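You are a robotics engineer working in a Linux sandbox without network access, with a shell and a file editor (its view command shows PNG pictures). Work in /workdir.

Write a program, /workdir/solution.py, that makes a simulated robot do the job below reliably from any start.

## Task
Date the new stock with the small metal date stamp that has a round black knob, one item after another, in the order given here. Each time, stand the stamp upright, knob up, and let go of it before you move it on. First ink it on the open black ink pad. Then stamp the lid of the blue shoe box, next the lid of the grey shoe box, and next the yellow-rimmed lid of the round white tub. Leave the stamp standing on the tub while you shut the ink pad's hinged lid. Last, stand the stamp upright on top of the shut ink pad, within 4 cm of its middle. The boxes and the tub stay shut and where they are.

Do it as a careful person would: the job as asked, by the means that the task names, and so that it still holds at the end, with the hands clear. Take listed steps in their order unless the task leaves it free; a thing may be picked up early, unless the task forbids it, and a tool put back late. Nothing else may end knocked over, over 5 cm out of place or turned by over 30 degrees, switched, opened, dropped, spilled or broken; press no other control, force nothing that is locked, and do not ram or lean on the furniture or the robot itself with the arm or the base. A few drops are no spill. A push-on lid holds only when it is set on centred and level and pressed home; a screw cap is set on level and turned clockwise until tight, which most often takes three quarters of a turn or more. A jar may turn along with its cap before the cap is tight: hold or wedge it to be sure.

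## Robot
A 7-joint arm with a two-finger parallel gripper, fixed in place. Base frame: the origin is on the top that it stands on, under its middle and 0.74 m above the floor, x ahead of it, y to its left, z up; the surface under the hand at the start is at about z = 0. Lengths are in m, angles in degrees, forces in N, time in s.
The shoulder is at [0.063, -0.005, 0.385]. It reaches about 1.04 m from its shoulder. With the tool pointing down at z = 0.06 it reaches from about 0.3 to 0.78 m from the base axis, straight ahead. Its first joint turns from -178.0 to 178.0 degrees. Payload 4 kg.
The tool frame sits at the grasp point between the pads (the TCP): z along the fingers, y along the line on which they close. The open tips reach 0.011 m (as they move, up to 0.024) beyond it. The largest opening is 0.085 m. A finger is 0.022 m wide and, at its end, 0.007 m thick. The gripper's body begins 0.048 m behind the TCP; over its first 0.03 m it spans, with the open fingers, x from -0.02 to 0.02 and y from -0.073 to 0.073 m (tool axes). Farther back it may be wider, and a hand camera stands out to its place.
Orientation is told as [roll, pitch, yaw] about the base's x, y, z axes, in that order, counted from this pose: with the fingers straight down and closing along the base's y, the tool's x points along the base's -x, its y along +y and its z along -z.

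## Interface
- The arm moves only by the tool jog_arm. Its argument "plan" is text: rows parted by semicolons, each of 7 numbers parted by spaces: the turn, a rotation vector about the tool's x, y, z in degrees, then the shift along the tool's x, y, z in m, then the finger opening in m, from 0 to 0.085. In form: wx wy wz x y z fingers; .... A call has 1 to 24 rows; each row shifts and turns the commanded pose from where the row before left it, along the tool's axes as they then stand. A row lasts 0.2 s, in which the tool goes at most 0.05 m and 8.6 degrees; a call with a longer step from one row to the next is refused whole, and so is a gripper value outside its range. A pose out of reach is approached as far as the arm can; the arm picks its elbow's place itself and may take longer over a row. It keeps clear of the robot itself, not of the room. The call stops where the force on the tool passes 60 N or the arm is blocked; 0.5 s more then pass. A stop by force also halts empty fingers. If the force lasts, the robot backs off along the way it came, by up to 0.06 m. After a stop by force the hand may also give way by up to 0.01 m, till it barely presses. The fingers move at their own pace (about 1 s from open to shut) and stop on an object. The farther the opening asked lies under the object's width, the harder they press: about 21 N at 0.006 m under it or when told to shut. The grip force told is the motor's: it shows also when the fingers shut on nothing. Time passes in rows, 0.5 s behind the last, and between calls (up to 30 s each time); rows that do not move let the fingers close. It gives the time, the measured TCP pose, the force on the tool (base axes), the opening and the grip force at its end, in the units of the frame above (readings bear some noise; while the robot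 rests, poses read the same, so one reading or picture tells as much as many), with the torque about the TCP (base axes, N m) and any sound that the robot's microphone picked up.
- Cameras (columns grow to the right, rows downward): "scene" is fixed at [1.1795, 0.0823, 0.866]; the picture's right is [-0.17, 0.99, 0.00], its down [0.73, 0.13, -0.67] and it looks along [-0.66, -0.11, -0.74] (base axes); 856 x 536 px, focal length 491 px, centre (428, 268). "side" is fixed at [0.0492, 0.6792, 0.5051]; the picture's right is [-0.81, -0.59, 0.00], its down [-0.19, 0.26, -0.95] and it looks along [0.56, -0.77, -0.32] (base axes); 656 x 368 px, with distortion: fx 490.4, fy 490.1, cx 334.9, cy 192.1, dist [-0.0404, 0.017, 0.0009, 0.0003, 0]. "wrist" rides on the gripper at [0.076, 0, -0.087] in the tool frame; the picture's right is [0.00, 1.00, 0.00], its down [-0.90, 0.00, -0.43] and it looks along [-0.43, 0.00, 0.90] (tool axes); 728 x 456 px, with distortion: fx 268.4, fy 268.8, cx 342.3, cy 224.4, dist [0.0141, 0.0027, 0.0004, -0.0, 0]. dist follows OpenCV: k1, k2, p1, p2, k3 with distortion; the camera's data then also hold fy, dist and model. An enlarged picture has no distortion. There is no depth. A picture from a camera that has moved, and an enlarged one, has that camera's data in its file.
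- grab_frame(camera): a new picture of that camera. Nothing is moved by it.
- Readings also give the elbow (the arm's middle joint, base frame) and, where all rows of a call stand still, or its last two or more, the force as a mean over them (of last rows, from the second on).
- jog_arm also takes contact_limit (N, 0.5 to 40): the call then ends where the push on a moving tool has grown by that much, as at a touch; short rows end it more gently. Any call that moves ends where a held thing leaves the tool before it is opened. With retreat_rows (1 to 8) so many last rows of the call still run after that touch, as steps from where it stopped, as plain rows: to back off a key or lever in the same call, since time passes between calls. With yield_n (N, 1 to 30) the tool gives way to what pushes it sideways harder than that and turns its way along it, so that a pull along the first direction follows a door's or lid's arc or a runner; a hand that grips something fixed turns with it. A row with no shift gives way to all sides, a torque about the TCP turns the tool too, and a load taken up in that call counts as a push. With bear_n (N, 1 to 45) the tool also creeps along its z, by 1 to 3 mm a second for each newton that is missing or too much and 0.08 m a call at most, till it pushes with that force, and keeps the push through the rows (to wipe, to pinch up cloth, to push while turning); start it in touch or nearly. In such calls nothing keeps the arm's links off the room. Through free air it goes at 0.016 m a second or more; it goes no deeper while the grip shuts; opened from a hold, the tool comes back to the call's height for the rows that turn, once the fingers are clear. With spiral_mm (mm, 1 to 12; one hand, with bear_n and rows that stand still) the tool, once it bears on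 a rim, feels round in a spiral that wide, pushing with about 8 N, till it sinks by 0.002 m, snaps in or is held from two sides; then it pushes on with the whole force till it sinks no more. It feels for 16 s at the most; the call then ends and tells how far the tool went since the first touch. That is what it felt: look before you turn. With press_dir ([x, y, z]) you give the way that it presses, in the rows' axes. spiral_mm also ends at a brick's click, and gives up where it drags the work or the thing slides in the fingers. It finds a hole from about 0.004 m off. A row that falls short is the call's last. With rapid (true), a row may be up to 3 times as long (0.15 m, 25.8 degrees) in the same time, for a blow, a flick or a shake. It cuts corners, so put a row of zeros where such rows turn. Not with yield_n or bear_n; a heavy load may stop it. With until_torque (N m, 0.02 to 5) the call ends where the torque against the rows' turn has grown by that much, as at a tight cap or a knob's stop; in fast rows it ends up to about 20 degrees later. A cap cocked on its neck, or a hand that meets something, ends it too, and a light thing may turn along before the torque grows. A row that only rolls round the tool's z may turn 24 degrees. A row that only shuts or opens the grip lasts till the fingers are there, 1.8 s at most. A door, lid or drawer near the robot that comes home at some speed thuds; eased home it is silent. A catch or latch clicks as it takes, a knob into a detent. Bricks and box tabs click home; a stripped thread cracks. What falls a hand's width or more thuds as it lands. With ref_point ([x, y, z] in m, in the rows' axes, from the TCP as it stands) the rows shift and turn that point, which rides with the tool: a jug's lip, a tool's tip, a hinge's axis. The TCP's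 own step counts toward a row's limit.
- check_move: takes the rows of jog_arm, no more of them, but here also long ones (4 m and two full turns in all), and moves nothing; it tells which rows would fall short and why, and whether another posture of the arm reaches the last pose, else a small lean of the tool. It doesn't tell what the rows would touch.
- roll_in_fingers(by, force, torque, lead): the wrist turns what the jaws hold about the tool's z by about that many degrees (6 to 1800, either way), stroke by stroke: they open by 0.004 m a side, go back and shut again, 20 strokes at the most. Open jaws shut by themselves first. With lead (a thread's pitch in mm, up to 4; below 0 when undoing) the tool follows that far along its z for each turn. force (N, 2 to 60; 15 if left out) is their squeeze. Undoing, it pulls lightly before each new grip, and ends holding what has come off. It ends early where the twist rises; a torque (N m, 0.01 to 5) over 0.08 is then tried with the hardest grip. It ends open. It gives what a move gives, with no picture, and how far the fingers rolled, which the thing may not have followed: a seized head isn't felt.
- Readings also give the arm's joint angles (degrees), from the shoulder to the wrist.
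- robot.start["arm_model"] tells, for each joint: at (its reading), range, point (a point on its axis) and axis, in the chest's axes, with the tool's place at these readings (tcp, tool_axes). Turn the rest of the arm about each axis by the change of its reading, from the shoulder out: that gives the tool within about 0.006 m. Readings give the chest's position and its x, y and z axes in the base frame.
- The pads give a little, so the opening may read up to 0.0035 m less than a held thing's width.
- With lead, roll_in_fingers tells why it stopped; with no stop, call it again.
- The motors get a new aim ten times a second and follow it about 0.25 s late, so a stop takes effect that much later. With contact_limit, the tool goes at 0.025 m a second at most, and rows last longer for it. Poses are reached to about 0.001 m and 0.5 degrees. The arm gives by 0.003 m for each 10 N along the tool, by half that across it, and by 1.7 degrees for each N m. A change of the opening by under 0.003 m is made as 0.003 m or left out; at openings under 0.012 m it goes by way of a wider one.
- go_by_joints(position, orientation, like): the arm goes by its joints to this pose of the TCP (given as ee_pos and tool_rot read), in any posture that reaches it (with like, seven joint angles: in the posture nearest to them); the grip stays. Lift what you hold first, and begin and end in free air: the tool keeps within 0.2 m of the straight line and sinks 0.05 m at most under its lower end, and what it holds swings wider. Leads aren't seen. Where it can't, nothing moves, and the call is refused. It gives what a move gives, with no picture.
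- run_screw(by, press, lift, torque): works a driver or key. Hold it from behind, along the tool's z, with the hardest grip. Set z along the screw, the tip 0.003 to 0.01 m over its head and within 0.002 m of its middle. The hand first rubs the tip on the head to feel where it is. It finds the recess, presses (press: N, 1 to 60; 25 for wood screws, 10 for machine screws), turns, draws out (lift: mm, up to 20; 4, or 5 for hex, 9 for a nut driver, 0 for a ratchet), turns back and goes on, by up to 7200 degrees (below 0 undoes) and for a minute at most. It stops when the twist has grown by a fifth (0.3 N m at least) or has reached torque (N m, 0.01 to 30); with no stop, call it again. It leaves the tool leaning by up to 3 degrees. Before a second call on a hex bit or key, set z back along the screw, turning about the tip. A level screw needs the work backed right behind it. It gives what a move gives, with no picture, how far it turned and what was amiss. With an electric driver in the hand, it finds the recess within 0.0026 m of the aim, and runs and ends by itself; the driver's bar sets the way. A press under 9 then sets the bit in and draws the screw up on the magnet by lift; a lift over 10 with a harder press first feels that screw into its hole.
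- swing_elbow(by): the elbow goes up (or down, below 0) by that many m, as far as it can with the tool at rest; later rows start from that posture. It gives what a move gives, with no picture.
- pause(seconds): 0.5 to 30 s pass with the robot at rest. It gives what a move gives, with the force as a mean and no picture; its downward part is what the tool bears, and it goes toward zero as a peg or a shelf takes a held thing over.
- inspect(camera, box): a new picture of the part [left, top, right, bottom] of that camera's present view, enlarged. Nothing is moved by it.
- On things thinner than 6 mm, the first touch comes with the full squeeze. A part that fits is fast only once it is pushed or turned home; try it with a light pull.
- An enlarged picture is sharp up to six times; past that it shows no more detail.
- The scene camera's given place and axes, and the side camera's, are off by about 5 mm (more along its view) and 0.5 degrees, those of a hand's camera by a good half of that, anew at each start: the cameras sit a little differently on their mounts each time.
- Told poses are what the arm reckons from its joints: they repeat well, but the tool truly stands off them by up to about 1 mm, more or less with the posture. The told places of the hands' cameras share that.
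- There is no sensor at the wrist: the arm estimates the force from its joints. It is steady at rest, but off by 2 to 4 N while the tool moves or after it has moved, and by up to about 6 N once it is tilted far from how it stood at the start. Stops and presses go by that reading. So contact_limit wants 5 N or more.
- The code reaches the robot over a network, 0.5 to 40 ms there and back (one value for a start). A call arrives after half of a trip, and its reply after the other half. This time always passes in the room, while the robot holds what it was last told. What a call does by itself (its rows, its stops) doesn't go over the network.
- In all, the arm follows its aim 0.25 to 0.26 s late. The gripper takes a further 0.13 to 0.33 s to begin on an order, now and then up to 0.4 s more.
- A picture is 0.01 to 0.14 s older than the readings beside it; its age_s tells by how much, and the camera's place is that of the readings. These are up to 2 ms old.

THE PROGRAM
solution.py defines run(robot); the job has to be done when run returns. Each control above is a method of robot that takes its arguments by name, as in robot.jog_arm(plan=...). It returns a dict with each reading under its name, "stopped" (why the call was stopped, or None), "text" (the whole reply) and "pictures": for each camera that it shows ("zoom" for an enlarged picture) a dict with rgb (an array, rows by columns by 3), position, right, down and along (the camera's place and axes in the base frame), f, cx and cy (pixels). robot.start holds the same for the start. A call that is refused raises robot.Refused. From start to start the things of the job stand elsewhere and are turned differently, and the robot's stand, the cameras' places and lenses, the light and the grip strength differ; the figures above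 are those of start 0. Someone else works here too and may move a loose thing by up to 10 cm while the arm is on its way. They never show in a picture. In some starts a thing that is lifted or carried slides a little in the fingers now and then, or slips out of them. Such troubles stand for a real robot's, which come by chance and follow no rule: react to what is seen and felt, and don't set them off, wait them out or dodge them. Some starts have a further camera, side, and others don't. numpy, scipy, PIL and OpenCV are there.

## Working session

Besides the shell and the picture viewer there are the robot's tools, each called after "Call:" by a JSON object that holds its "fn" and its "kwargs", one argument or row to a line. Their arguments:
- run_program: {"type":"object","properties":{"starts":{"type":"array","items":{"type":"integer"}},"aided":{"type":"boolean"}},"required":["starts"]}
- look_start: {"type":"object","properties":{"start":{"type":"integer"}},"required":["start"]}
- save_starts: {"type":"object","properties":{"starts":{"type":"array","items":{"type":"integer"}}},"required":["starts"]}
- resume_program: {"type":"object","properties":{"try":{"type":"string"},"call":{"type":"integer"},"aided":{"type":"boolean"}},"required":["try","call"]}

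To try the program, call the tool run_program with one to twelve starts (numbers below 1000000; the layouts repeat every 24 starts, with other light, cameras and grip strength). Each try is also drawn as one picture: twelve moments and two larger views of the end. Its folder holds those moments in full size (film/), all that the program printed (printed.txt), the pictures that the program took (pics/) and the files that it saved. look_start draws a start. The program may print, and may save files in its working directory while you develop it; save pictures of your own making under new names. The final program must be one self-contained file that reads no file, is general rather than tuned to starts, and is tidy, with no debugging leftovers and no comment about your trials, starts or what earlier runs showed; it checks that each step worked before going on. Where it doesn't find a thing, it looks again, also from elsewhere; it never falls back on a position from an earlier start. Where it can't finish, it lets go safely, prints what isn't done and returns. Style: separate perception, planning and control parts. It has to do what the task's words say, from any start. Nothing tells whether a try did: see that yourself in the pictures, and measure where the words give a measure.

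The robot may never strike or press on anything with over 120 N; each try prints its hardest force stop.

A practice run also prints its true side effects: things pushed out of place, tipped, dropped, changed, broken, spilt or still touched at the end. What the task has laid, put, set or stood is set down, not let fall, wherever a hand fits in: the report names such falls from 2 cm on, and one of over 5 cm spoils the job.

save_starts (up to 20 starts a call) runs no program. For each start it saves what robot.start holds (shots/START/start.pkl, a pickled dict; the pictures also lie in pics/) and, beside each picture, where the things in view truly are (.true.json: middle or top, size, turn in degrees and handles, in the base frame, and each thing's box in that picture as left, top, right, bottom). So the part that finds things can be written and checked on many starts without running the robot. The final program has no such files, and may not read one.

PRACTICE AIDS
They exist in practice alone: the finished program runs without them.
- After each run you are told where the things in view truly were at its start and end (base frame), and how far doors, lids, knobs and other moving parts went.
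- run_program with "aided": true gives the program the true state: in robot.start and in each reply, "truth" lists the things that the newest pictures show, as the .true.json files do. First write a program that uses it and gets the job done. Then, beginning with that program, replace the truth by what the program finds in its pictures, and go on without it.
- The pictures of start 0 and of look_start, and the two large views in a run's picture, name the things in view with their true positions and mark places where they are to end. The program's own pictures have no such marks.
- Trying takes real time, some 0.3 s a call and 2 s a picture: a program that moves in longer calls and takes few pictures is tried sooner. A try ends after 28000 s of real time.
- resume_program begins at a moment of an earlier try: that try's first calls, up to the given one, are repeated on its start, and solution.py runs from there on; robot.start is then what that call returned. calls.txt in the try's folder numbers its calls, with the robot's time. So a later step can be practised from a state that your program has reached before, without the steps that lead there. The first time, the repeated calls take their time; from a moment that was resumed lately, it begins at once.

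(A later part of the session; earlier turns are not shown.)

```bash
cd /workdir; ls; ls src dev; wc -l src/*; cat src/1_basics.py
```

```text
dev
pics
runs
shots
solution.py
src
start0
dev:
aided_job.py
base.py
build.sh
common.py
d1.py
d2.py
d3.py
d4.py
drop.py
ed.py
findset.py
g2.py
grid.py
kd.py
lg.sh
lib.py
lying.py
lying_case.py
nullfit.py
offline_plan.py
padrecs.py
padtest.py
probe_flip.py
recs.py
s.png
seed.py
sheet.py
sheet0.png
sheet1.png
sheet10.png
sheet2.png
sheet3.png
stampset.py
t1.py
t2.py
t3.py
t4.py
t5.py
t6.py
tap.py
test_drag.py
v1.py
vis.py

src:
1_basics.py
2a_engine.py
2b_search.py
3_planning.py
4_control.py
5_job.py
  317 src/1_basics.py
  232 src/2a_engine.py
  374 src/2b_search.py
  537 src/3_planning.py
  146 src/4_control.py
  315 src/5_job.py
 1921 total
"""Ink a date stamp, stamp two shoe boxes and a tub, shut the ink pad, park the stamp on it.

The parts, in this order: shapes, perception, planning, control, and the job itself.
Lengths are in m and angles in degrees. A hand pose is an array (x, y, z, heading, lean):
the fingers close along a level line and lean from straight down toward the heading, which
is also the side of the hand that its camera is on.
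"""
import itertools
from contextlib import suppress
from dataclasses import dataclass, field, replace
from functools import cached_property, lru_cache

import cv2
import numpy as np
from scipy import ndimage
from scipy.spatial import ConvexHull
from scipy.spatial.transform import Rotation

# ======================================================================================
# Shapes
# ======================================================================================

UP = np.array([0.0, 0.0, 1.0])

STAMP_HEIGHT = 0.081
STAMP_BODY = ((-0.024, -0.013, 0.004), (0.024, 0.013, 0.036))
KNOB_HEIGHT = 0.070
KNOB_RADIUS = 0.015

PAD_HALF = (0.055, 0.036)
PAD_TRAY_TOP = 0.008
PAD_FELT_TOP = 0.013
PAD_HINGE = np.array([0.0, 0.036, 0.008])
LID_THICKNESS = 0.008

BOX_HALF = (0.160, 0.100)
BOX_TOP = 0.120
TUB_RADIUS = 0.059
TUB_TOP = 0.111

HAND_CAMERA = np.array([0.076, 0.0, -0.087])
ROBOT_STAND = ((-0.07, -0.13, 0.0), (0.14, 0.245, 0.105))


class Unfinished(Exception):
    """A step of the job cannot be done."""


class Setback(Exception):
    """A move did not go as planned; the step can be taken up again."""


def wrapped(angle):
    return (np.asarray(angle) + 180.0) % 360.0 - 180.0


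def unit(vectors):
    return vectors / np.maximum(np.linalg.norm(vectors, axis=-1, keepdims=True), 1e-12)


def turned(axis, angle):
    """Rotation matrices about the 'x', 'y' or 'z' axis, for one angle or an array of them."""
    cos, sin = np.cos(np.radians(angle)), np.sin(np.radians(angle))
    i = "xyz".index(axis)
    j, k = (i + 1) % 3, (i + 2) % 3
    matrix = np.zeros(np.shape(angle) + (3, 3))
    matrix[..., i, i] = 1.0
    matrix[..., j, j] = matrix[..., k, k] = cos
    matrix[..., k, j], matrix[..., j, k] = sin, -sin
    return matrix


def direction_of(vector):
    return np.degrees(np.arctan2(vector[..., 1], vector[..., 0]))


def level_distance(first, second):
    return np.linalg.norm(first[..., :2] - second[..., :2], axis=-1)


def grid_points(xs, ys, z):
    return np.stack(np.meshgrid(xs, ys, [z], indexing="ij"), axis=-1)[:, :, 0]


def corners(low, high):
    return np.array(list(itertools.product(*zip(low, high))))


def hand_axes(poses):
    """The tool's x, y and z axes, as columns, of one hand pose or an array of them."""
    return turned("z", poses[..., 3]) @ turned("y", -poses[..., 4]) @ np.diag([1.0, -1.0, -1.0])


def shifted(poses, shift):
    result = np.array(poses, float)
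    result[..., :3] += shift
    return result


def backed_off(poses, distance):
    return shifted(poses, -distance * hand_axes(poses)[..., 2])


def finger_reach(opening):
    """How far the fingertips stand out beyond the grasp point."""
    return float(np.interp(opening, [0.0, 0.03, 0.06, 0.085], [0.024, 0.022, 0.018, 0.011]))


def hand_parts(opening):
    """The hand as convex parts in the tool frame, the two fingers first."""
    gap, tip = opening / 2, finger_reach(opening)
    finger = np.vstack([corners((-0.011, gap, tip - 0.039), (0.011, gap + 0.007, tip)),
                        corners((-0.008, gap, tip - 0.039), (0.008, gap + 0.014, tip - 0.007))])
    links = np.vstack([corners((-0.020, gap, tip - 0.052), (0.020, gap + 0.030, tip - 0.038)),
                       corners((-0.020, 0.008, -0.088), (0.020, 0.060 + 0.3 * gap, -0.066))])
    palm = corners((-0.020, -0.042, -0.100), (0.020, 0.042, -0.048))
    plug = corners((-0.058, -0.018, -0.122), (-0.030, 0.018, -0.082))
    camera = corners((0.062, -0.015, -0.118), (0.098, 0.015, -0.082))
    sensor = corners((0.030, -0.046, -0.170), (0.076, 0.046, -0.142))
    ring = turned("z", np.arange(0, 360, 45)) @ [0.046, 0.0, 0.0]
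    barrel = np.vstack([0.9 * ring - 0.100 * UP, ring - 0.340 * UP])
    mirror = np.array([1.0, -1.0, 1.0])
    return [finger, finger * mirror, links, links * mirror, palm, plug, camera, sensor, barrel]


class Mesh:
    """A convex part: its face planes, and short pieces of its edges."""

    def __init__(self, vertices, spacing):
        hull = ConvexHull(vertices)
        self.planes = np.unique(hull.equations.round(6), axis=0)
        pieces = []
        for face, (simplex, neighbours) in enumerate(zip(hull.simplices, hull.neighbors)):
            for opposite, other in enumerate(neighbours):
                normals = hull.equations[[face, other], :3]
                if other > face and normals[0] @ normals[1] < 0.9999:
                    start, end = vertices[np.delete(simplex, opposite)]
                    count = int(np.ceil(np.linalg.norm(end - start) / spacing))
                    step = (end - start) / count
                    pieces += [(start + (i + 0.5) * step, step, *normals) for i in range(count)]
        self.vertices = vertices
        self.points, self.steps, *self.normals = np.array(pieces).transpose(1, 0, 2)
        self.sharp = (self.normals[0] * self.normals[1]).sum(axis=1) < 0.5

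    def edges_seen_from(self, eye):
        first, second = (((eye - self.points) * normal).sum(axis=1) > 0
                         for normal in self.normals)
        seen = (first != second) | (first & self.sharp)
        return self.points[seen], self.steps[seen]

    def hides(self, eye, points):
        """Which of the points the part hides from the eye."""
        height = self.planes[:, :3] @ eye + self.planes[:, 3] + 0.0003
        slope = (points - eye) @ self.planes[:, :3].T
        crossing = -height / np.where(np.abs(slope) < 1e-12, 1e-12, slope)
        entry = np.where(slope < 0, crossing, 0.0).max(axis=1)
        return entry < np.where(slope >= 0, crossing, 1.0).min(axis=1).clip(max=1.0)


def skin_of(parts, spacing):
    """Points on the corners and edges of convex parts."""
    points = np.vstack([*parts, *(Mesh(part, spacing).points for part in parts)])
    return points[np.unique(np.round(points / 0.005), axis=0, return_index=True)[1]]


STAMP_SKIN = skin_of([corners(*STAMP_BODY), corners((-0.021, -0.006, 0.0), (0.021, 0.006, 0.004)),
                      corners((-0.007, -0.007, 0.036), (0.007, 0.007, STAMP_HEIGHT))], 0.012)
STAMP_SKIN = np.vstack([STAMP_SKIN,
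                        turned("z", np.arange(0, 360, 30)) @ [KNOB_RADIUS, 0.0, KNOB_HEIGHT]])


@dataclass(frozen=True)
class Solid:
    """A block that the hand keeps clear of; `rounding` rounds its upright edges."""
    origin: np.ndarray
    axes: np.ndarray
    low: tuple
    high: tuple
    rounding: float = 0.0

    def distance(self, points):
        low, high = np.array(self.low), np.array(self.high)
        beyond = np.abs((points - self.origin) @ self.axes - (low + high) / 2) - (high - low) / 2
        flat = beyond[..., :2] + self.rounding
        sideways = (np.linalg.norm(np.maximum(flat, 0), axis=-1)
                    + np.minimum(flat.max(axis=-1), 0) - self.rounding)
        upward = beyond[..., 2]
        return (np.hypot(np.maximum(sideways, 0), np.maximum(upward, 0))
                + np.minimum(np.maximum(sideways, upward), 0))


def gaps(points, solids):
    """How far each point is from the table and the solids."""
    return np.min([points[..., 2], *(solid.distance(points) for solid in solids)], axis=0)


@dataclass(frozen=True)
class Thing:
    """Where a thing is: the middle of its foot and its axes."""
    origin: np.ndarray
    axes: np.ndarray = field(default_factory=lambda: np.eye(3))

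    def point(self, local):
        return self.origin + np.asarray(local) @ self.axes.T

    def local(self, points):
        return (points - self.origin) @ self.axes

    def placed_in(self, frame):
        return replace(self, origin=frame.point(self.origin), axes=frame.axes @ self.axes)

    def relative_to(self, frame):
        return replace(self, origin=frame.local(self.origin), axes=frame.axes.T @ self.axes)

    def moved(self, shift):
        return replace(self, origin=self.origin + shift)

    def block(self, low, high, rounding=0.0):
        return Solid(self.origin, self.axes, low, high, rounding)


def frame_of(poses):
    return Thing(poses[..., :3], hand_axes(poses))


def tool_frame(reading):
    turn = Rotation.from_euler("xyz", reading["tool_rot"], degrees=True).as_matrix()
    return Thing(np.array(reading["ee_pos"]), turn @ np.diag([-1.0, 1.0, -1.0]))


def solids_of(things):
    return [solid for thing in things for solid in thing.solids()]


def level_under(points, things):
    """The height of the surface on which something would rest at each point."""
    feet = points * [1.0, 1.0, 0.0]
    return np.max([0 * feet[..., 2], *(thing.top * (thing.solids()[0].distance(feet) <= 1e-6)
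                                       for thing in things)], axis=0)


class Box(Thing):
    top = BOX_TOP
    leeway = 0.06

    def solids(self):
        return [self.block((-BOX_HALF[0], -BOX_HALF[1], 0.0), (*BOX_HALF, BOX_TOP))]


class BlueBox(Box):
    label = "blue box"


class GreyBox(Box):
    label = "grey box"


class Tub(Thing):
    label = "tub"
    top = TUB_TOP
    leeway = 0.02

    def solids(self):
        radius = TUB_RADIUS
        return [self.block((-radius, -radius, 0.0), (radius, radius, TUB_TOP), radius)]


@dataclass(frozen=True)
class Pad(Thing):
    """The ink pad, hinged along its +y edge; `lid_angle` is 0 when it is shut."""
    lid_angle: float = 0.0
    label = "ink pad"

    @property
    def shut(self):
        return self.lid_angle < 15.0

    @property
    def top(self):
        return PAD_TRAY_TOP + LID_THICKNESS if self.shut else PAD_FELT_TOP

    @property
    def leeway(self):
        return 0.012 if self.shut else 0.004

    def lid(self):
        """The lid's frame: on the hinge, -y toward its free edge, z out of its outer face."""
        return Thing(self.point(PAD_HINGE), self.axes @ turned("x", -self.lid_angle))

    def solids(self):
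        length, width = PAD_HALF
        return [self.block((-length, -width, 0.0), (length, width, PAD_FELT_TOP)),
                self.lid().block((-length, -2 * width, 0.0), (length, 0.0, LID_THICKNESS))]


class Stamp(Thing):
    label = "stamp"

    @property
    def knob(self):
        return self.point(KNOB_HEIGHT * UP)

    @property
    def tilt(self):
        return float(np.degrees(np.arccos(np.clip(self.axes[2, 2], -1.0, 1.0))))

    @property
    def upright(self):
        return self.tilt < 6.0

    def solids(self):
        low, high = STAMP_BODY
        radius = KNOB_RADIUS
        return [self.block((*low[:2], 0.0), high),
                self.block((-radius, -radius, high[2]), (radius, radius, STAMP_HEIGHT), radius)]
```

```bash
cd /workdir; cat src/3_planning.py
```

```text
# ======================================================================================
# Planning
# ======================================================================================

WIDE_OPEN = 0.085
READY_OPENING = 0.052
LOOK_DISTANCE = 0.10
HOVER_HEIGHT = 0.02
CARRY_GAP = 0.025
LID_PUSH_RADIUS = 0.055
FOLDED_ELBOW = 122.0
EASY_RADIUS = 0.55
HEADINGS = np.arange(-150.0, 151.0, 10.0)
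LEANS = np.arange(-60.0, 81.0, 5.0)


@lru_cache(maxsize=None)
def hand_skin(opening):
    """Points on the fingers, and on the rest of the hand, in the tool frame."""
    parts = hand_parts(opening)
    return skin_of(parts[:2], 0.02), skin_of(parts[2:], 0.03)


def clearance(hands, points, solids):
    """For each of the hand's frames, how far points that ride on it stay from table and solids."""
    axes = hands.axes.transpose(0, 2, 1)
    placed = hands.origin[:, None] + points @ axes
    spine = hands.origin[:, None] + np.linspace(0.03, -0.3, 6)[:, None] * axes[:, None, 2]
    gap = placed[..., 2].min(axis=1)
    for solid in solids:
        close = solid.distance(spine).min(axis=1) < 0.15
        gap[close] = np.minimum(gap[close], solid.distance(placed[close]).min(axis=1))
    return gap


def crowding(gap, least, ample):
    """The cost of a clearance: none when it is ample, endless under the least allowed."""
    return np.where(gap < least, np.inf, 4.0 * np.maximum(1.0 - gap / ample, 0.0) ** 2)


def cheapest(costs, poses, count=8):
    """The indices of the cheapest poses, leaving out those much like a cheaper one."""
    scaled, chosen = poses * [200.0, 200.0, 200.0, 1.0, 1.0], []
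    for index in np.argsort(costs):
        if len(chosen) == count or not np.isfinite(costs[index]):
            break
        if all(np.abs(scaled[index] - scaled[other]).max() > 14.0 for other in chosen):
            chosen.append(index)
    return chosen


def best_poses(costs, poses, count=8):
    poses = poses.reshape(-1, 5)
    return poses[cheapest(costs.ravel(), poses, count)]


def flipped(postures):
    """The same poses with the wrist the other way round."""
    return wrapped(postures * [1, 1, 1, 1, 1, -1, 1] + [0, 0, 0, 0, 180, 0, 180])


def steps_between(first, last, stride):
    """Postures from one to another, without the first; the last joint takes longer strides."""
    count = np.ceil(np.abs((last - first) * [1, 1, 1, 1, 1, 1, 0.5]).max() / stride)
    return np.linspace(first, last, max(int(count), 1) + 1)[1:]


class Kinematics:
    """The arm with its elbow up, in the upright plane through shoulder and wrist."""

    def __init__(self, start):
        model = start["arm_model"]
        joints = np.array(model["point"])
        self.shoulder = start["chest position"] + np.array([*joints[0, :2], joints[1, 2]])
        self.upper_arm = np.linalg.norm(joints[3] - joints[1])
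        self.forearm = np.linalg.norm(joints[5] - joints[3])
        self.hand = np.linalg.norm(model["tcp"] - joints[5])
        self.low, self.high = np.array(model["range"]).T

    def bearing(self, points):
        return direction_of(points[..., :3] - self.shoulder)

    def swing(self, poses):
        """How far each pose's heading is turned from straight out."""
        return poses[..., 3] - self.bearing(poses)

    def postures(self, hands):
        """The joint angles for each hand frame, the wrist the way round that twists it least."""
        reach = hands.origin - self.hand * hands.axes[..., 2] - self.shoulder
        upper, fore = self.upper_arm, self.forearm
        cos_elbow = ((reach ** 2).sum(axis=-1) - upper ** 2 - fore ** 2) / (2 * upper * fore)
        elbow = np.arccos(np.clip(cos_elbow, -1.0, 1.0))
        pitch = (np.arctan2(np.linalg.norm(reach[..., :2], axis=-1), reach[..., 2])
                 - np.arctan2(fore * np.sin(elbow), upper + fore * np.cos(elbow)))
        swing, pitch, elbow = direction_of(reach), np.degrees(pitch), np.degrees(elbow)
        forearm = turned("z", swing) @ turned("y", pitch + elbow)
        rest = forearm.swapaxes(-1, -2) @ hands.axes @ turned("z", 180.0)
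        twist = -direction_of(rest[..., 2])
        bend = np.degrees(np.arccos(np.clip(rest[..., 2, 2], -1.0, 1.0)))
        roll = -np.degrees(np.arctan2(rest[..., 2, 1], -rest[..., 2, 0]))
        angles = np.stack([swing, pitch, 0 * swing, elbow, twist, bend, roll], axis=-1)
        twisted = np.abs(twist) + np.abs(roll) > 200.0
        return np.where(twisted[..., None], flipped(angles), angles)

    def forward(self, postures):
        """The elbow, the wrist and the hand's frame for each posture."""
        swing, pitch, _, elbow, twist, bend, roll = postures.T
        upper_arm = turned("z", swing) @ turned("y", pitch)
        forearm = upper_arm @ turned("y", elbow)
        axes = forearm @ turned("z", -twist) @ turned("y", bend) @ turned("z", 180.0 - roll)
        elbows = self.shoulder + self.upper_arm * upper_arm[..., 2]
        wrists = elbows + self.forearm * forearm[..., 2]
        return elbows, wrists, Thing(wrists + self.hand * axes[..., 2], axes)

    def strain(self, postures):
        """The cost of each posture: it grows near the joints' ends and is endless past them."""
        room, elbow = np.minimum(postures - self.low, self.high - postures), postures[:, 3]
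        least = np.array([5.0, 5.0, 0.0, 2.0, 10.0, 4.0, 10.0])
        ample = np.array([20.0, 20.0, 1.0, 10.0, 80.0, 20.0, 80.0])
        cost = (2.0 * (np.maximum(1.0 - room / ample, 0.0) ** 2).sum(axis=-1)
                + 4.0 * np.maximum(1.0 - elbow / 45.0, 0.0) ** 2
                + 3.0 * np.maximum((elbow - FOLDED_ELBOW) / 8.0, 0.0) ** 2)
        return np.where((room < least).any(axis=-1) | (elbow < 12.0), np.inf, cost)


@dataclass(frozen=True)
class Hold:
    """A part of the stamp to take it by: how far up its stem that part is, how wide it is,
    and how far the fingers open around it."""
    height: float
    width: float
    opening: float

    @property
    def on_knob(self):
        return self.height == KNOB_HEIGHT


KNOB_HOLD = Hold(KNOB_HEIGHT, 2 * KNOB_RADIUS, READY_OPENING)
TIGHT_KNOB_HOLD = replace(KNOB_HOLD, opening=0.044)
BODY_HOLDS = (Hold(0.020, 0.047, 0.062), Hold(0.020, 0.025, 0.040))


@dataclass(frozen=True)
class Move:
    """A pose at which the hand acts: to take the stamp with a hold, to push it by a shift,
    or to put it down, on the target or on the way there."""
    pose: np.ndarray
    hold: Hold = None
    push: np.ndarray = None
    on_target: bool = False


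@dataclass(frozen=True)
class Grip:
    """How the hand holds the stamp: the stamp in the tool frame, and the hand's lean and its
    height over the stamp's lowest point as it took it."""
    hold: Hold
    stamp: Stamp
    lean: float
    height: float

    @staticmethod
    def at(pose, hold, stamp):
        return Grip(hold, stamp.relative_to(frame_of(pose)), pose[4],
                    pose[2] - stamp.point(STAMP_SKIN)[:, 2].min())

    @property
    def standing_lean(self):
        """The lean at which the hand can stand the stamp up; None if there is no such lean."""
        x, y, z = self.stamp.axes[:, 2]
        lean = np.degrees(np.arctan2(x, -z))
        possible = self.hold.on_knob and abs(y) < 0.12 and LEANS[0] - 1 < lean < LEANS[-1] + 1
        return lean if possible else None


@dataclass(frozen=True)
class Route:
    """A way to a goal: straight up, by the joints from one posture to another, straight down."""
    rise: float
    first: np.ndarray
    last: np.ndarray
    goal: np.ndarray


class Planner:
    """Chooses hand poses and ways between them among the things, as last seen."""

    def __init__(self, kinematics, things, room):
        self.kinematics, self.things, self.room = kinematics, things, room
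        self.table_points = []
        self.mishaps = []

    def note_table(self):
        """Where the things stand, there is table; stopovers are kept to that area."""
        self.table_points += [thing.point(corner) for thing in self.things.values()
                              for corner in corners(thing.solids()[0].low, thing.solids()[0].high)]

    def besides(self, kind):
        return [thing for other, thing in self.things.items() if other is not kind]

    def solids(self, left_out=None):
        return [Solid(np.zeros(3), np.eye(3), *ROBOT_STAND), *solids_of(self.besides(left_out))]

    # ---- what a pose costs

    def arm_room(self, postures):
        """How far the arm stays from tall things in each posture."""
        elbows, wrists, hands = self.kinematics.forward(postures)
        camera = hands.origin + hands.axes @ (HAND_CAMERA * [0.7, 0.0, 1.0])
        points = np.vstack([np.linspace(elbows, wrists, 4), np.linspace(wrists, hands.origin, 4),
                            [camera, 0.6 * elbows + 0.4 * self.kinematics.shoulder]])
        return self.room.distance(points).min(axis=0)

    def arm_cost(self, postures):
        return self.kinematics.strain(postures) + 3 * crowding(self.arm_room(postures), 0.04, 0.13)

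    def cost(self, poses, opening, solids, least=0.005):
        """Strain, nearness to things, and likeness to poses at which something went wrong."""
        cost = self.arm_cost(self.kinematics.postures(frame_of(poses)))
        for mishap in self.mishaps:
            cost += 3.0 * (np.abs(poses - mishap) < [0.05, 0.05, 0.05, 18.0, 12.0]).all(axis=1)
        fingers, rest = hand_skin(opening)
        for points, limits in ((fingers, (least - 0.003, 0.012)), (rest, (least, 0.035))):
            usable = np.isfinite(cost)
            cost[usable] += crowding(clearance(frame_of(poses[usable]), points, solids), *limits)
        return cost

    def station_cost(self, poses, opening):
        """The cost of taking or leaving the stamp at each pose, with the ways in and out."""
        flat, solids = poses.reshape(-1, 5), self.solids(Stamp)
        cost = (self.cost(flat, opening, solids) + (self.kinematics.swing(flat) / 150.0) ** 2
                + (flat[:, 4] / np.where(flat[:, 4] > 0, 60.0, 40.0)) ** 2)
        for others in (backed_off(flat, 0.04), backed_off(flat, LOOK_DISTANCE),
                       shifted(flat, 0.04 * UP)):
            usable = np.isfinite(cost)
            cost[usable] += 0.2 * self.cost(others[usable], opening, solids)
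        return cost.reshape(poses.shape[:-1])

    def sees(self, poses, thing):
        """Whether nothing stands between the hand's camera and a thing."""
        eyes = poses[..., :3] + hand_axes(poses) @ HAND_CAMERA
        line = np.linspace(middle_of(thing), eyes, 30)[2:]
        return gaps(line, self.solids(type(thing))).min(axis=0) > 0.006

    def around(self, point, leans, headings=None):
        """Hand poses at a point, for every lean (rows) and heading (columns)."""
        bearing = self.kinematics.bearing(point)
        swings = HEADINGS if headings is None else wrapped(headings - bearing)
        lean, heading = np.meshgrid(leans, bearing + swings, indexing="ij")
        return np.dstack([np.broadcast_to(point, (*lean.shape, 3)), heading, lean])

    # ---- where to look from

    def home(self, bearing):
        """A pose high over the table from which the hand's camera sees much of it."""
        place = self.kinematics.shoulder + turned("z", bearing) @ [0.42, 0.0, 0.0]
        return np.r_[place[:2], 0.38, bearing, 20.0]

    def viewpoints(self, thing, distance, count):
        """Poses from which the hand's camera sees a thing from about a distance."""
        poses = np.tile(self.around(middle_of(thing), np.arange(-20.0, 61.0, 10.0)), (3, 1, 1, 1))
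        extra = np.array([0.0, 0.06, 0.12])[:, None, None]
        axes = hand_axes(poses)
        sight = axes @ turned("y", -15.0) @ UP
        poses[..., :3] -= (distance + extra)[..., None] * sight + axes @ HAND_CAMERA
        cost = self.cost(poses.reshape(-1, 5), WIDE_OPEN, self.solids(), 0.035)
        cost = (cost.reshape(poses.shape[:-1]) + 12.0 * extra + 6.0 * (1.0 + sight[..., 2])
                + np.abs(HEADINGS) / 100.0 + 10.0 * ~self.sees(poses, thing))
        poses = poses.reshape(-1, 5)
        return poses[cheapest(cost.ravel(), poses * [0.0, 0.0, 0.0, 0.25, 0.5], count)]

    def lookouts(self, place, grip):
        """Poses short of a placing from which the target shows past the fingers and the stamp."""
        lean, slope = np.radians(place[4]), np.tan(np.radians(21.0))
        lifts = np.arange(0.04, 0.17, 0.02)
        drops = lifts + grip.height
        backs = ((HAND_CAMERA[0] + slope * HAND_CAMERA[2]
                  + drops * (np.sin(lean) - slope * np.cos(lean)))
                 / (np.cos(lean) + slope * np.sin(lean))).clip(0.0)
        ahead = turned("z", place[3])[:, 0]
        poses = shifted(np.tile(place, (len(lifts), 1)),
                        lifts[:, None] * UP - backs[:, None] * ahead)
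        cost = self.cost(poses, grip.hold.width, self.solids(), CARRY_GAP) + 30.0 * lifts
        load = grip.stamp.point(STAMP_SKIN)
        cost[clearance(frame_of(poses), load, self.solids()) < CARRY_GAP] = np.inf
        return [*best_poses(cost, poses, 2), shifted(place, HOVER_HEIGHT * UP)]

    # ---- where to put the stamp

    def spots_on(self, target):
        """(cost, point) pairs on a target: its middle, and a little nearer and farther."""
        middle = target.origin + target.top * UP
        outward = unit((middle - self.kinematics.shoulder) * [1.0, 1.0, 0.0])
        shares = (0.0, -0.5, -1.0, 0.5, 1.0) if isinstance(target, Box) else (0.0, -1.0)
        return [(2.0 * abs(share), middle + share * target.leeway * outward) for share in shares]

    def free_spots(self, point):
        """(cost, point) pairs on open table, the nearer to a point the better."""
        spots = grid_points(*(np.arange(*span, 0.02) for span in WORKSPACE), 0.0).reshape(-1, 3)
        spots = spots[depth_within(self.table_points, spots) > 0.03]
        gap = np.min([solid.distance(spots) for solid in self.solids(Stamp)], axis=0)
        cost = (3.0 * crowding(gap, 0.05, 0.16) + 4.0 * level_distance(spots, point)
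                + 10.0 * np.abs(level_distance(spots, self.kinematics.shoulder) - EASY_RADIUS))
        return [(cost[index], spots[index])
                for index in cheapest(cost, np.pad(spots, ((0, 0), (0, 2))), 5)]

    def standings(self, grip, spots):
        """The poses in which a grip stands the stamp on the spots, and their costs."""
        if grip.standing_lean is None or not spots:
            return np.array([np.inf]), np.zeros((1, 5))
        poses = np.vstack([self.around(point, [grip.standing_lean]) for _, point in spots])
        poses[..., :3] -= hand_axes(poses) @ grip.stamp.origin
        cost = self.station_cost(poses, grip.hold.opening) + [[extra] for extra, _ in spots]
        return cost.ravel(), poses.reshape(-1, 5)

    def righting_cost(self, knobs, directions):
        """What it would cost to take lying stamps by the knob so that they can be stood up."""
        bearing = self.kinematics.bearing(knobs)
        poses = [np.column_stack([knobs + 0.013 * UP, bearing + wrapped(directions + flip - bearing),
                                  np.full(len(knobs), lean)])
                 for flip, lean in ((180.0, 45.0), (0.0, -35.0))]
        return self.station_cost(np.array(poses), TIGHT_KNOB_HOLD.opening).min(axis=0)

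    def layings(self, grip, point):
        """The poses in which a grip lays the stamp down again, better to take, and their costs."""
        spots = self.free_spots(point) + [
            spot for box in self.things.values()
            if isinstance(box, Box) and level_under(point, [box]) for spot in self.spots_on(box)]
        if not spots:
            return np.array([np.inf]), np.zeros((1, 5))
        poses = np.vstack([self.around(spot + grip.height * UP, [grip.lean])[0]
                           for _, spot in spots])
        axes = hand_axes(poses)
        cost = (self.station_cost(poses, grip.hold.opening)
                + np.repeat([extra for extra, _ in spots], len(HEADINGS))
                + self.righting_cost(poses[:, :3] + axes @ grip.stamp.knob,
                                     direction_of(axes @ grip.stamp.axes[:, 2])))
        cost[clearance(frame_of(shifted(poses, 0.008 * UP)), grip.stamp.point(STAMP_SKIN),
                       self.solids(Stamp)) < 0.005] = np.inf
        return cost, poses

    def placings(self, grip, kind, hand):
        """Where to put the held stamp: on the target, else stood or laid at a stopover."""
        def in_order(cost, poses, on_target=False):
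            turn = np.abs(self.kinematics.swing(poses) - self.kinematics.swing(hand)) / 300.0
            return [Move(pose, on_target=on_target) for pose in best_poses(cost + turn, poses, 5)]

        if kind is not None:
            yield from in_order(*self.standings(grip, self.spots_on(self.things[kind])), True)
        yield from in_order(*self.standings(grip, self.free_spots(hand[:3])))
        yield from in_order(*self.layings(grip, hand[:3]))

    # ---- how to take the stamp

    def pick_poses(self, hold, leans, headings, hand):
        """Poses that take the stamp, by lean (rows) and heading (columns), and their costs."""
        stamp = self.things[Stamp]
        poses = self.around(stamp.point(hold.height * UP), leans, headings)
        rise = 0.013 * np.sin(np.radians(min(stamp.tilt, 90.0)))
        poses[..., :3] += rise * unit(UP - hand_axes(poses)[..., 2])
        cost = (self.station_cost(poses, hold.opening)
                + np.abs(poses[..., 3:] - hand[3:]).sum(axis=-1) / 300.0
                + 3.0 * ~self.sees(backed_off(poses, LOOK_DISTANCE), stamp))
        body, knob = stamp.solids()
        shut = clearance(frame_of(poses.reshape(-1, 5)), np.vstack(hand_skin(hold.width)),
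                         [*self.solids(Stamp), body if hold.on_knob else knob])
        return np.where(shut.reshape(cost.shape) < 0.002, np.inf, cost), poses

    def picks_to_stand(self, spots, hand):
        """Picks after which the stamp can be stood on one of the spots."""
        stamp = self.things[Stamp]
        hold = KNOB_HOLD if stamp.upright else TIGHT_KNOB_HOLD
        if stamp.upright:
            cost, poses = self.pick_poses(hold, LEANS, None, hand)
            across = np.sin(np.radians(poses[..., 3] - direction_of(stamp.axes[:, 0])))
            cost += across ** 2
        else:
            headings = direction_of(stamp.axes[:, 2]) + np.array([0.0, 180.0])
            cost, poses = self.pick_poses(hold, LEANS, headings, hand)
            cost, poses = cost.reshape(-1, 1), poses.reshape(-1, 1, 5)
        swing = self.kinematics.swing
        for row in np.flatnonzero(np.isfinite(cost).any(axis=1)):
            place_cost, places = self.standings(Grip.at(poses[row, 0], hold, stamp), spots)
            turn = np.abs(swing(poses[row])[:, None] - swing(places)) / 300.0
            cost[row] += (place_cost + turn).min(axis=1)
        return [Move(pose, hold) for pose in best_poses(cost, poses)]

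    def picks_to_lay(self, hand):
        """Picks, also askew or by the body, after which a lying stamp can be laid down better."""
        stamp = self.things[Stamp]
        choices = [(TIGHT_KNOB_HOLD, direction_of(stamp.axes[:, 2]), np.arange(-45.0, 46.0, 15.0))]
        choices += [(hold, direction_of(across) + 90.0, np.array([-10.0, 0.0, 10.0]))
                    for hold, across in zip(BODY_HOLDS, stamp.axes.T) if abs(across[2]) < 0.2]
        moves = []
        for hold, heading, skews in choices:
            cost, poses = self.pick_poses(hold, LEANS[::2], heading + np.r_[skews, skews + 180.0],
                                          hand)
            cost = (cost + np.tile(2.0 * skews / skews.max(), 2) ** 2).ravel()
            poses = poses.reshape(-1, 5)
            for index in cheapest(cost, poses, 4):
                after = self.layings(Grip.at(poses[index], hold, stamp), stamp.knob)[0].min()
                moves.append((-cost[index] - after, Move(poses[index], hold)))
        return [move for gain, move in ranked(moves) if np.isfinite(gain)]

    def pushes(self):
        """Ways to put the shut fingertips down beside the lying stamp and push it into the open."""
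        stamp = self.things[Stamp]
        lengths = np.arange(0.02, 0.17, 0.02)
        ways = turned("z", np.arange(0, 360, 15)) @ self.things[GreyBox].axes[:, 0]
        worths = self.worth_of_shifts(lengths[:, None, None] * ways).T - 8.0 * lengths
        moves = []
        for worth, way in sorted(zip(worths, ways), key=lambda pair: -pair[0].max())[:12]:
            line = stamp.point(0.03 * UP) - np.arange(0.02, 0.1, 0.002)[:, None] * way
            gap = np.min([solid.distance(line) for solid in stamp.solids()], axis=0)
            tip = line[np.argmax(gap > 0.020)]
            tip[2] = stamp.point(STAMP_SKIN)[:, 2].min() + 0.008
            raises = np.array([0.0, 0.010])
            poses = np.array([self.around(tip + height * UP, np.arange(0.0, 61.0, 15.0))
                              for height in raises])
            poses = shifted(backed_off(poses, finger_reach(0.0)),
                            0.011 * np.sin(np.radians(poses[..., 4:])) * UP)
            cost = self.station_cost(poses, 0.0) + 100.0 * raises[:, None, None]
            for pose in best_poses(cost, poses, 3):
                shifts = (lengths[:, None] + 0.010) * way
                ends = shifted(np.tile(pose, (len(lengths), 1)), shifts)
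                gain = worth - 0.3 * np.maximum.accumulate(self.cost(ends, 0.0, self.solids(Stamp)))
                if np.isfinite(gain[1]):
                    moves.append((gain[1:].max(), Move(pose, push=shifts[1 + gain[1:].argmax()])))
        return [move for _, move in ranked(moves)]

    def worth_of_shifts(self, shifts):
        """How good it would be to have slid the stamp by each shift, given by length (rows) and
        direction (columns); minus infinity where something is in the way or support ends."""
        stamp, others = self.things[Stamp], self.besides(Stamp)
        skin = stamp.point(STAMP_SKIN)
        body = stamp.point(np.mean(STAMP_BODY, axis=0))
        level = level_under(body, others)
        walls = solids_of([thing for thing in others if not level_under(body, [thing])])
        gap, gap_now = (np.min([wall.distance(points).min(axis=-1) for wall in walls], axis=0)
                        for points in (skin + shifts[..., None, :], skin))
        supported = (np.all([level_under(body + shifts + step, others) == level
                             for step in level_shifts(0.03, 0.03)], axis=0) if level
                     else depth_within(self.table_points, body + shifts)
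                     > min(depth_within(self.table_points, body) - 0.005, 0.03))
        possible = np.minimum.accumulate(supported & (gap > min(gap_now, 0.005) - 0.003))
        knobs = (stamp.knob + shifts).reshape(-1, 3)
        righting = self.righting_cost(knobs, direction_of(stamp.axes[:, 2])).reshape(gap.shape)
        radius = level_distance(body + shifts, self.kinematics.shoulder)
        worth = (150.0 * gap.clip(max=0.08) - 0.3 * righting.clip(max=20.0)
                 - 40.0 * (np.abs(radius - 0.52) - 0.16).clip(0.0))
        return np.where(possible, worth, -np.inf)

    def way_out(self, hand, grip):
        """A small shift after which a stamp that lay against something can be lifted past it."""
        solids, shifts = self.solids(Stamp), level_shifts(0.04, 0.008)
        load = grip.stamp.placed_in(hand).point(STAMP_SKIN)
        column = np.vstack([load + lift * UP for lift in np.arange(0.015, 0.13, 0.015)])
        worth = gaps(column + shifts[:, None], solids).min(axis=1).clip(max=0.012)
        for points in (load, hand.point(np.vstack(hand_skin(grip.hold.width)))):
            least = min(gaps(points + 0.005 * UP, solids).min(), 0.004) - 0.001
            for share in (0.5, 1.0):
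                moved = points + 0.005 * UP + share * shifts[:, None]
                worth[gaps(moved, solids).min(axis=1) < least] = -np.inf
        return shifts[np.argmax(worth - 0.1 * np.linalg.norm(shifts, axis=1))] + 0.005 * UP

    def picks(self, kind, hand):
        """Ways to go about the stamp, the most direct first."""
        stamp = self.things[Stamp]
        yield from self.picks_to_stand(self.spots_on(self.things[kind]), hand)
        yield from self.picks_to_stand(self.free_spots(stamp.knob), hand)
        if not stamp.upright:
            yield from self.picks_to_lay(hand)
            yield from self.pushes()

    # ---- the lid, and ways between poses

    def lid_sweeps(self, hand):
        """Paths on which the shut fingertips push the pad's lid down, the best first."""
        pad = self.things[Pad]
        angles = np.linspace(pad.lid_angle, 7.0, int(pad.lid_angle / 7.0) + 2)
        lids = [replace(pad, lid_angle=angle).lid() for angle in angles]
        touches = np.array([lid.point([0.0, -LID_PUSH_RADIUS, LID_THICKNESS]) for lid in lids])
        normals = np.array([lid.axes[:, 2] for lid in lids])
        stances = self.around(pad.origin, np.arange(-10.0, 61.0, 10.0)).reshape(-1, 5)
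        axes = hand_axes(stances)
        tips = corners((-0.010, -0.007, 0.020), (0.010, 0.007, finger_reach(0.0)))
        tips = tips @ axes.transpose(0, 2, 1)
        middle = tips.mean(axis=1, keepdims=True)
        depth = ((middle - tips) @ normals.T).max(axis=1)
        paths = np.repeat(stances[:, None], len(angles), axis=1)
        paths[..., :3] = touches + depth[..., None] * normals - middle
        behind = shifted(paths[:, 0], 0.025 * np.r_[normals[0, :2], max(normals[0, 2], 0.0)])
        above = shifted(behind, 0.07 * UP)

        skin = np.vstack(hand_skin(0.0))
        costs = [self.cost(above, READY_OPENING, self.solids(), 0.012),
                 self.cost(behind, 0.0, self.solids(), 0.008)]
        for poses, angle in zip(paths.transpose(1, 0, 2)[::3], angles[::3]):
            lid = replace(pad, lid_angle=angle).solids()
            gap = clearance(frame_of(poses), skin[skin[:, 2] < -0.012], lid)
            costs.append(self.cost(poses, 0.0, self.solids(Pad), 0.008)
                         + crowding(gap, 0.0, 0.015))
        across = np.sin(np.radians(stances[:, 3] - direction_of(pad.axes[:, 0])))
        hooked = (axes[..., 2] @ pad.axes[:, 1]).clip(0.0)
        cost = (np.max(costs, axis=0) + np.abs(stances[:, 4]) / 30.0 + 0.3 * across ** 2
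                + 2.0 * hooked + np.abs(stances[:, 3:] - hand[3:]).sum(axis=1) / 300.0)
        return [np.vstack([above[index], behind[index], paths[index]])
                for index in cheapest(cost, stances)]

    def route(self, hand, posture, goal, opening, grip):
        """A low and easy way from the hand's frame and posture to a pose; None if none is clear."""
        kinematics, solids = self.kinematics, self.solids()
        points = np.vstack([*hand_skin(grip.hold.width), grip.stamp.point(STAMP_SKIN)] if grip
                           else hand_skin(opening))
        ends = Thing(np.array([hand.origin, goal[:3]]), np.array([hand.axes, hand_axes(goal)]))
        least_gap = min(clearance(ends, points, solids).min() - 0.002, CARRY_GAP)
        least_room = min(self.arm_room(kinematics.postures(ends)).min() - 0.01, 0.06)
        best = np.inf, None
        for height in np.arange(ends.origin[:, 2].min(), 0.45, 0.015):
            rises = np.maximum(height - ends.origin[:, 2], 0.0)
            tops = ends.moved(rises[:, None] * UP)
            if 15.0 * rises.sum() > best[0] or clearance(tops, points, solids).min() < least_gap:
                break
            first, over = kinematics.postures(tops)
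            first = min(first, flipped(first), key=lambda one: np.abs(one - posture).sum())
            for last in (over, flipped(over)):
                path = np.vstack([first, steps_between(first, last, 2.0)])
                room = self.arm_room(path).min()
                gap = clearance(kinematics.forward(path)[2], points, solids).min()
                effort = np.abs((last - first) * [1, 1, 1, 1, 2, 1, 0.3]).max() / 100.0
                cost = (15.0 * rises.sum() + effort + kinematics.strain(last[None])[0]
                        + crowding(gap, CARRY_GAP - 0.003, 0.06) + crowding(room, least_room, 0.13))
                if cost < best[0] and (first[3] > 5.0 or not rises[0]):
                    best = cost, Route(rises[0], first, last, goal)
        return best[1]
```

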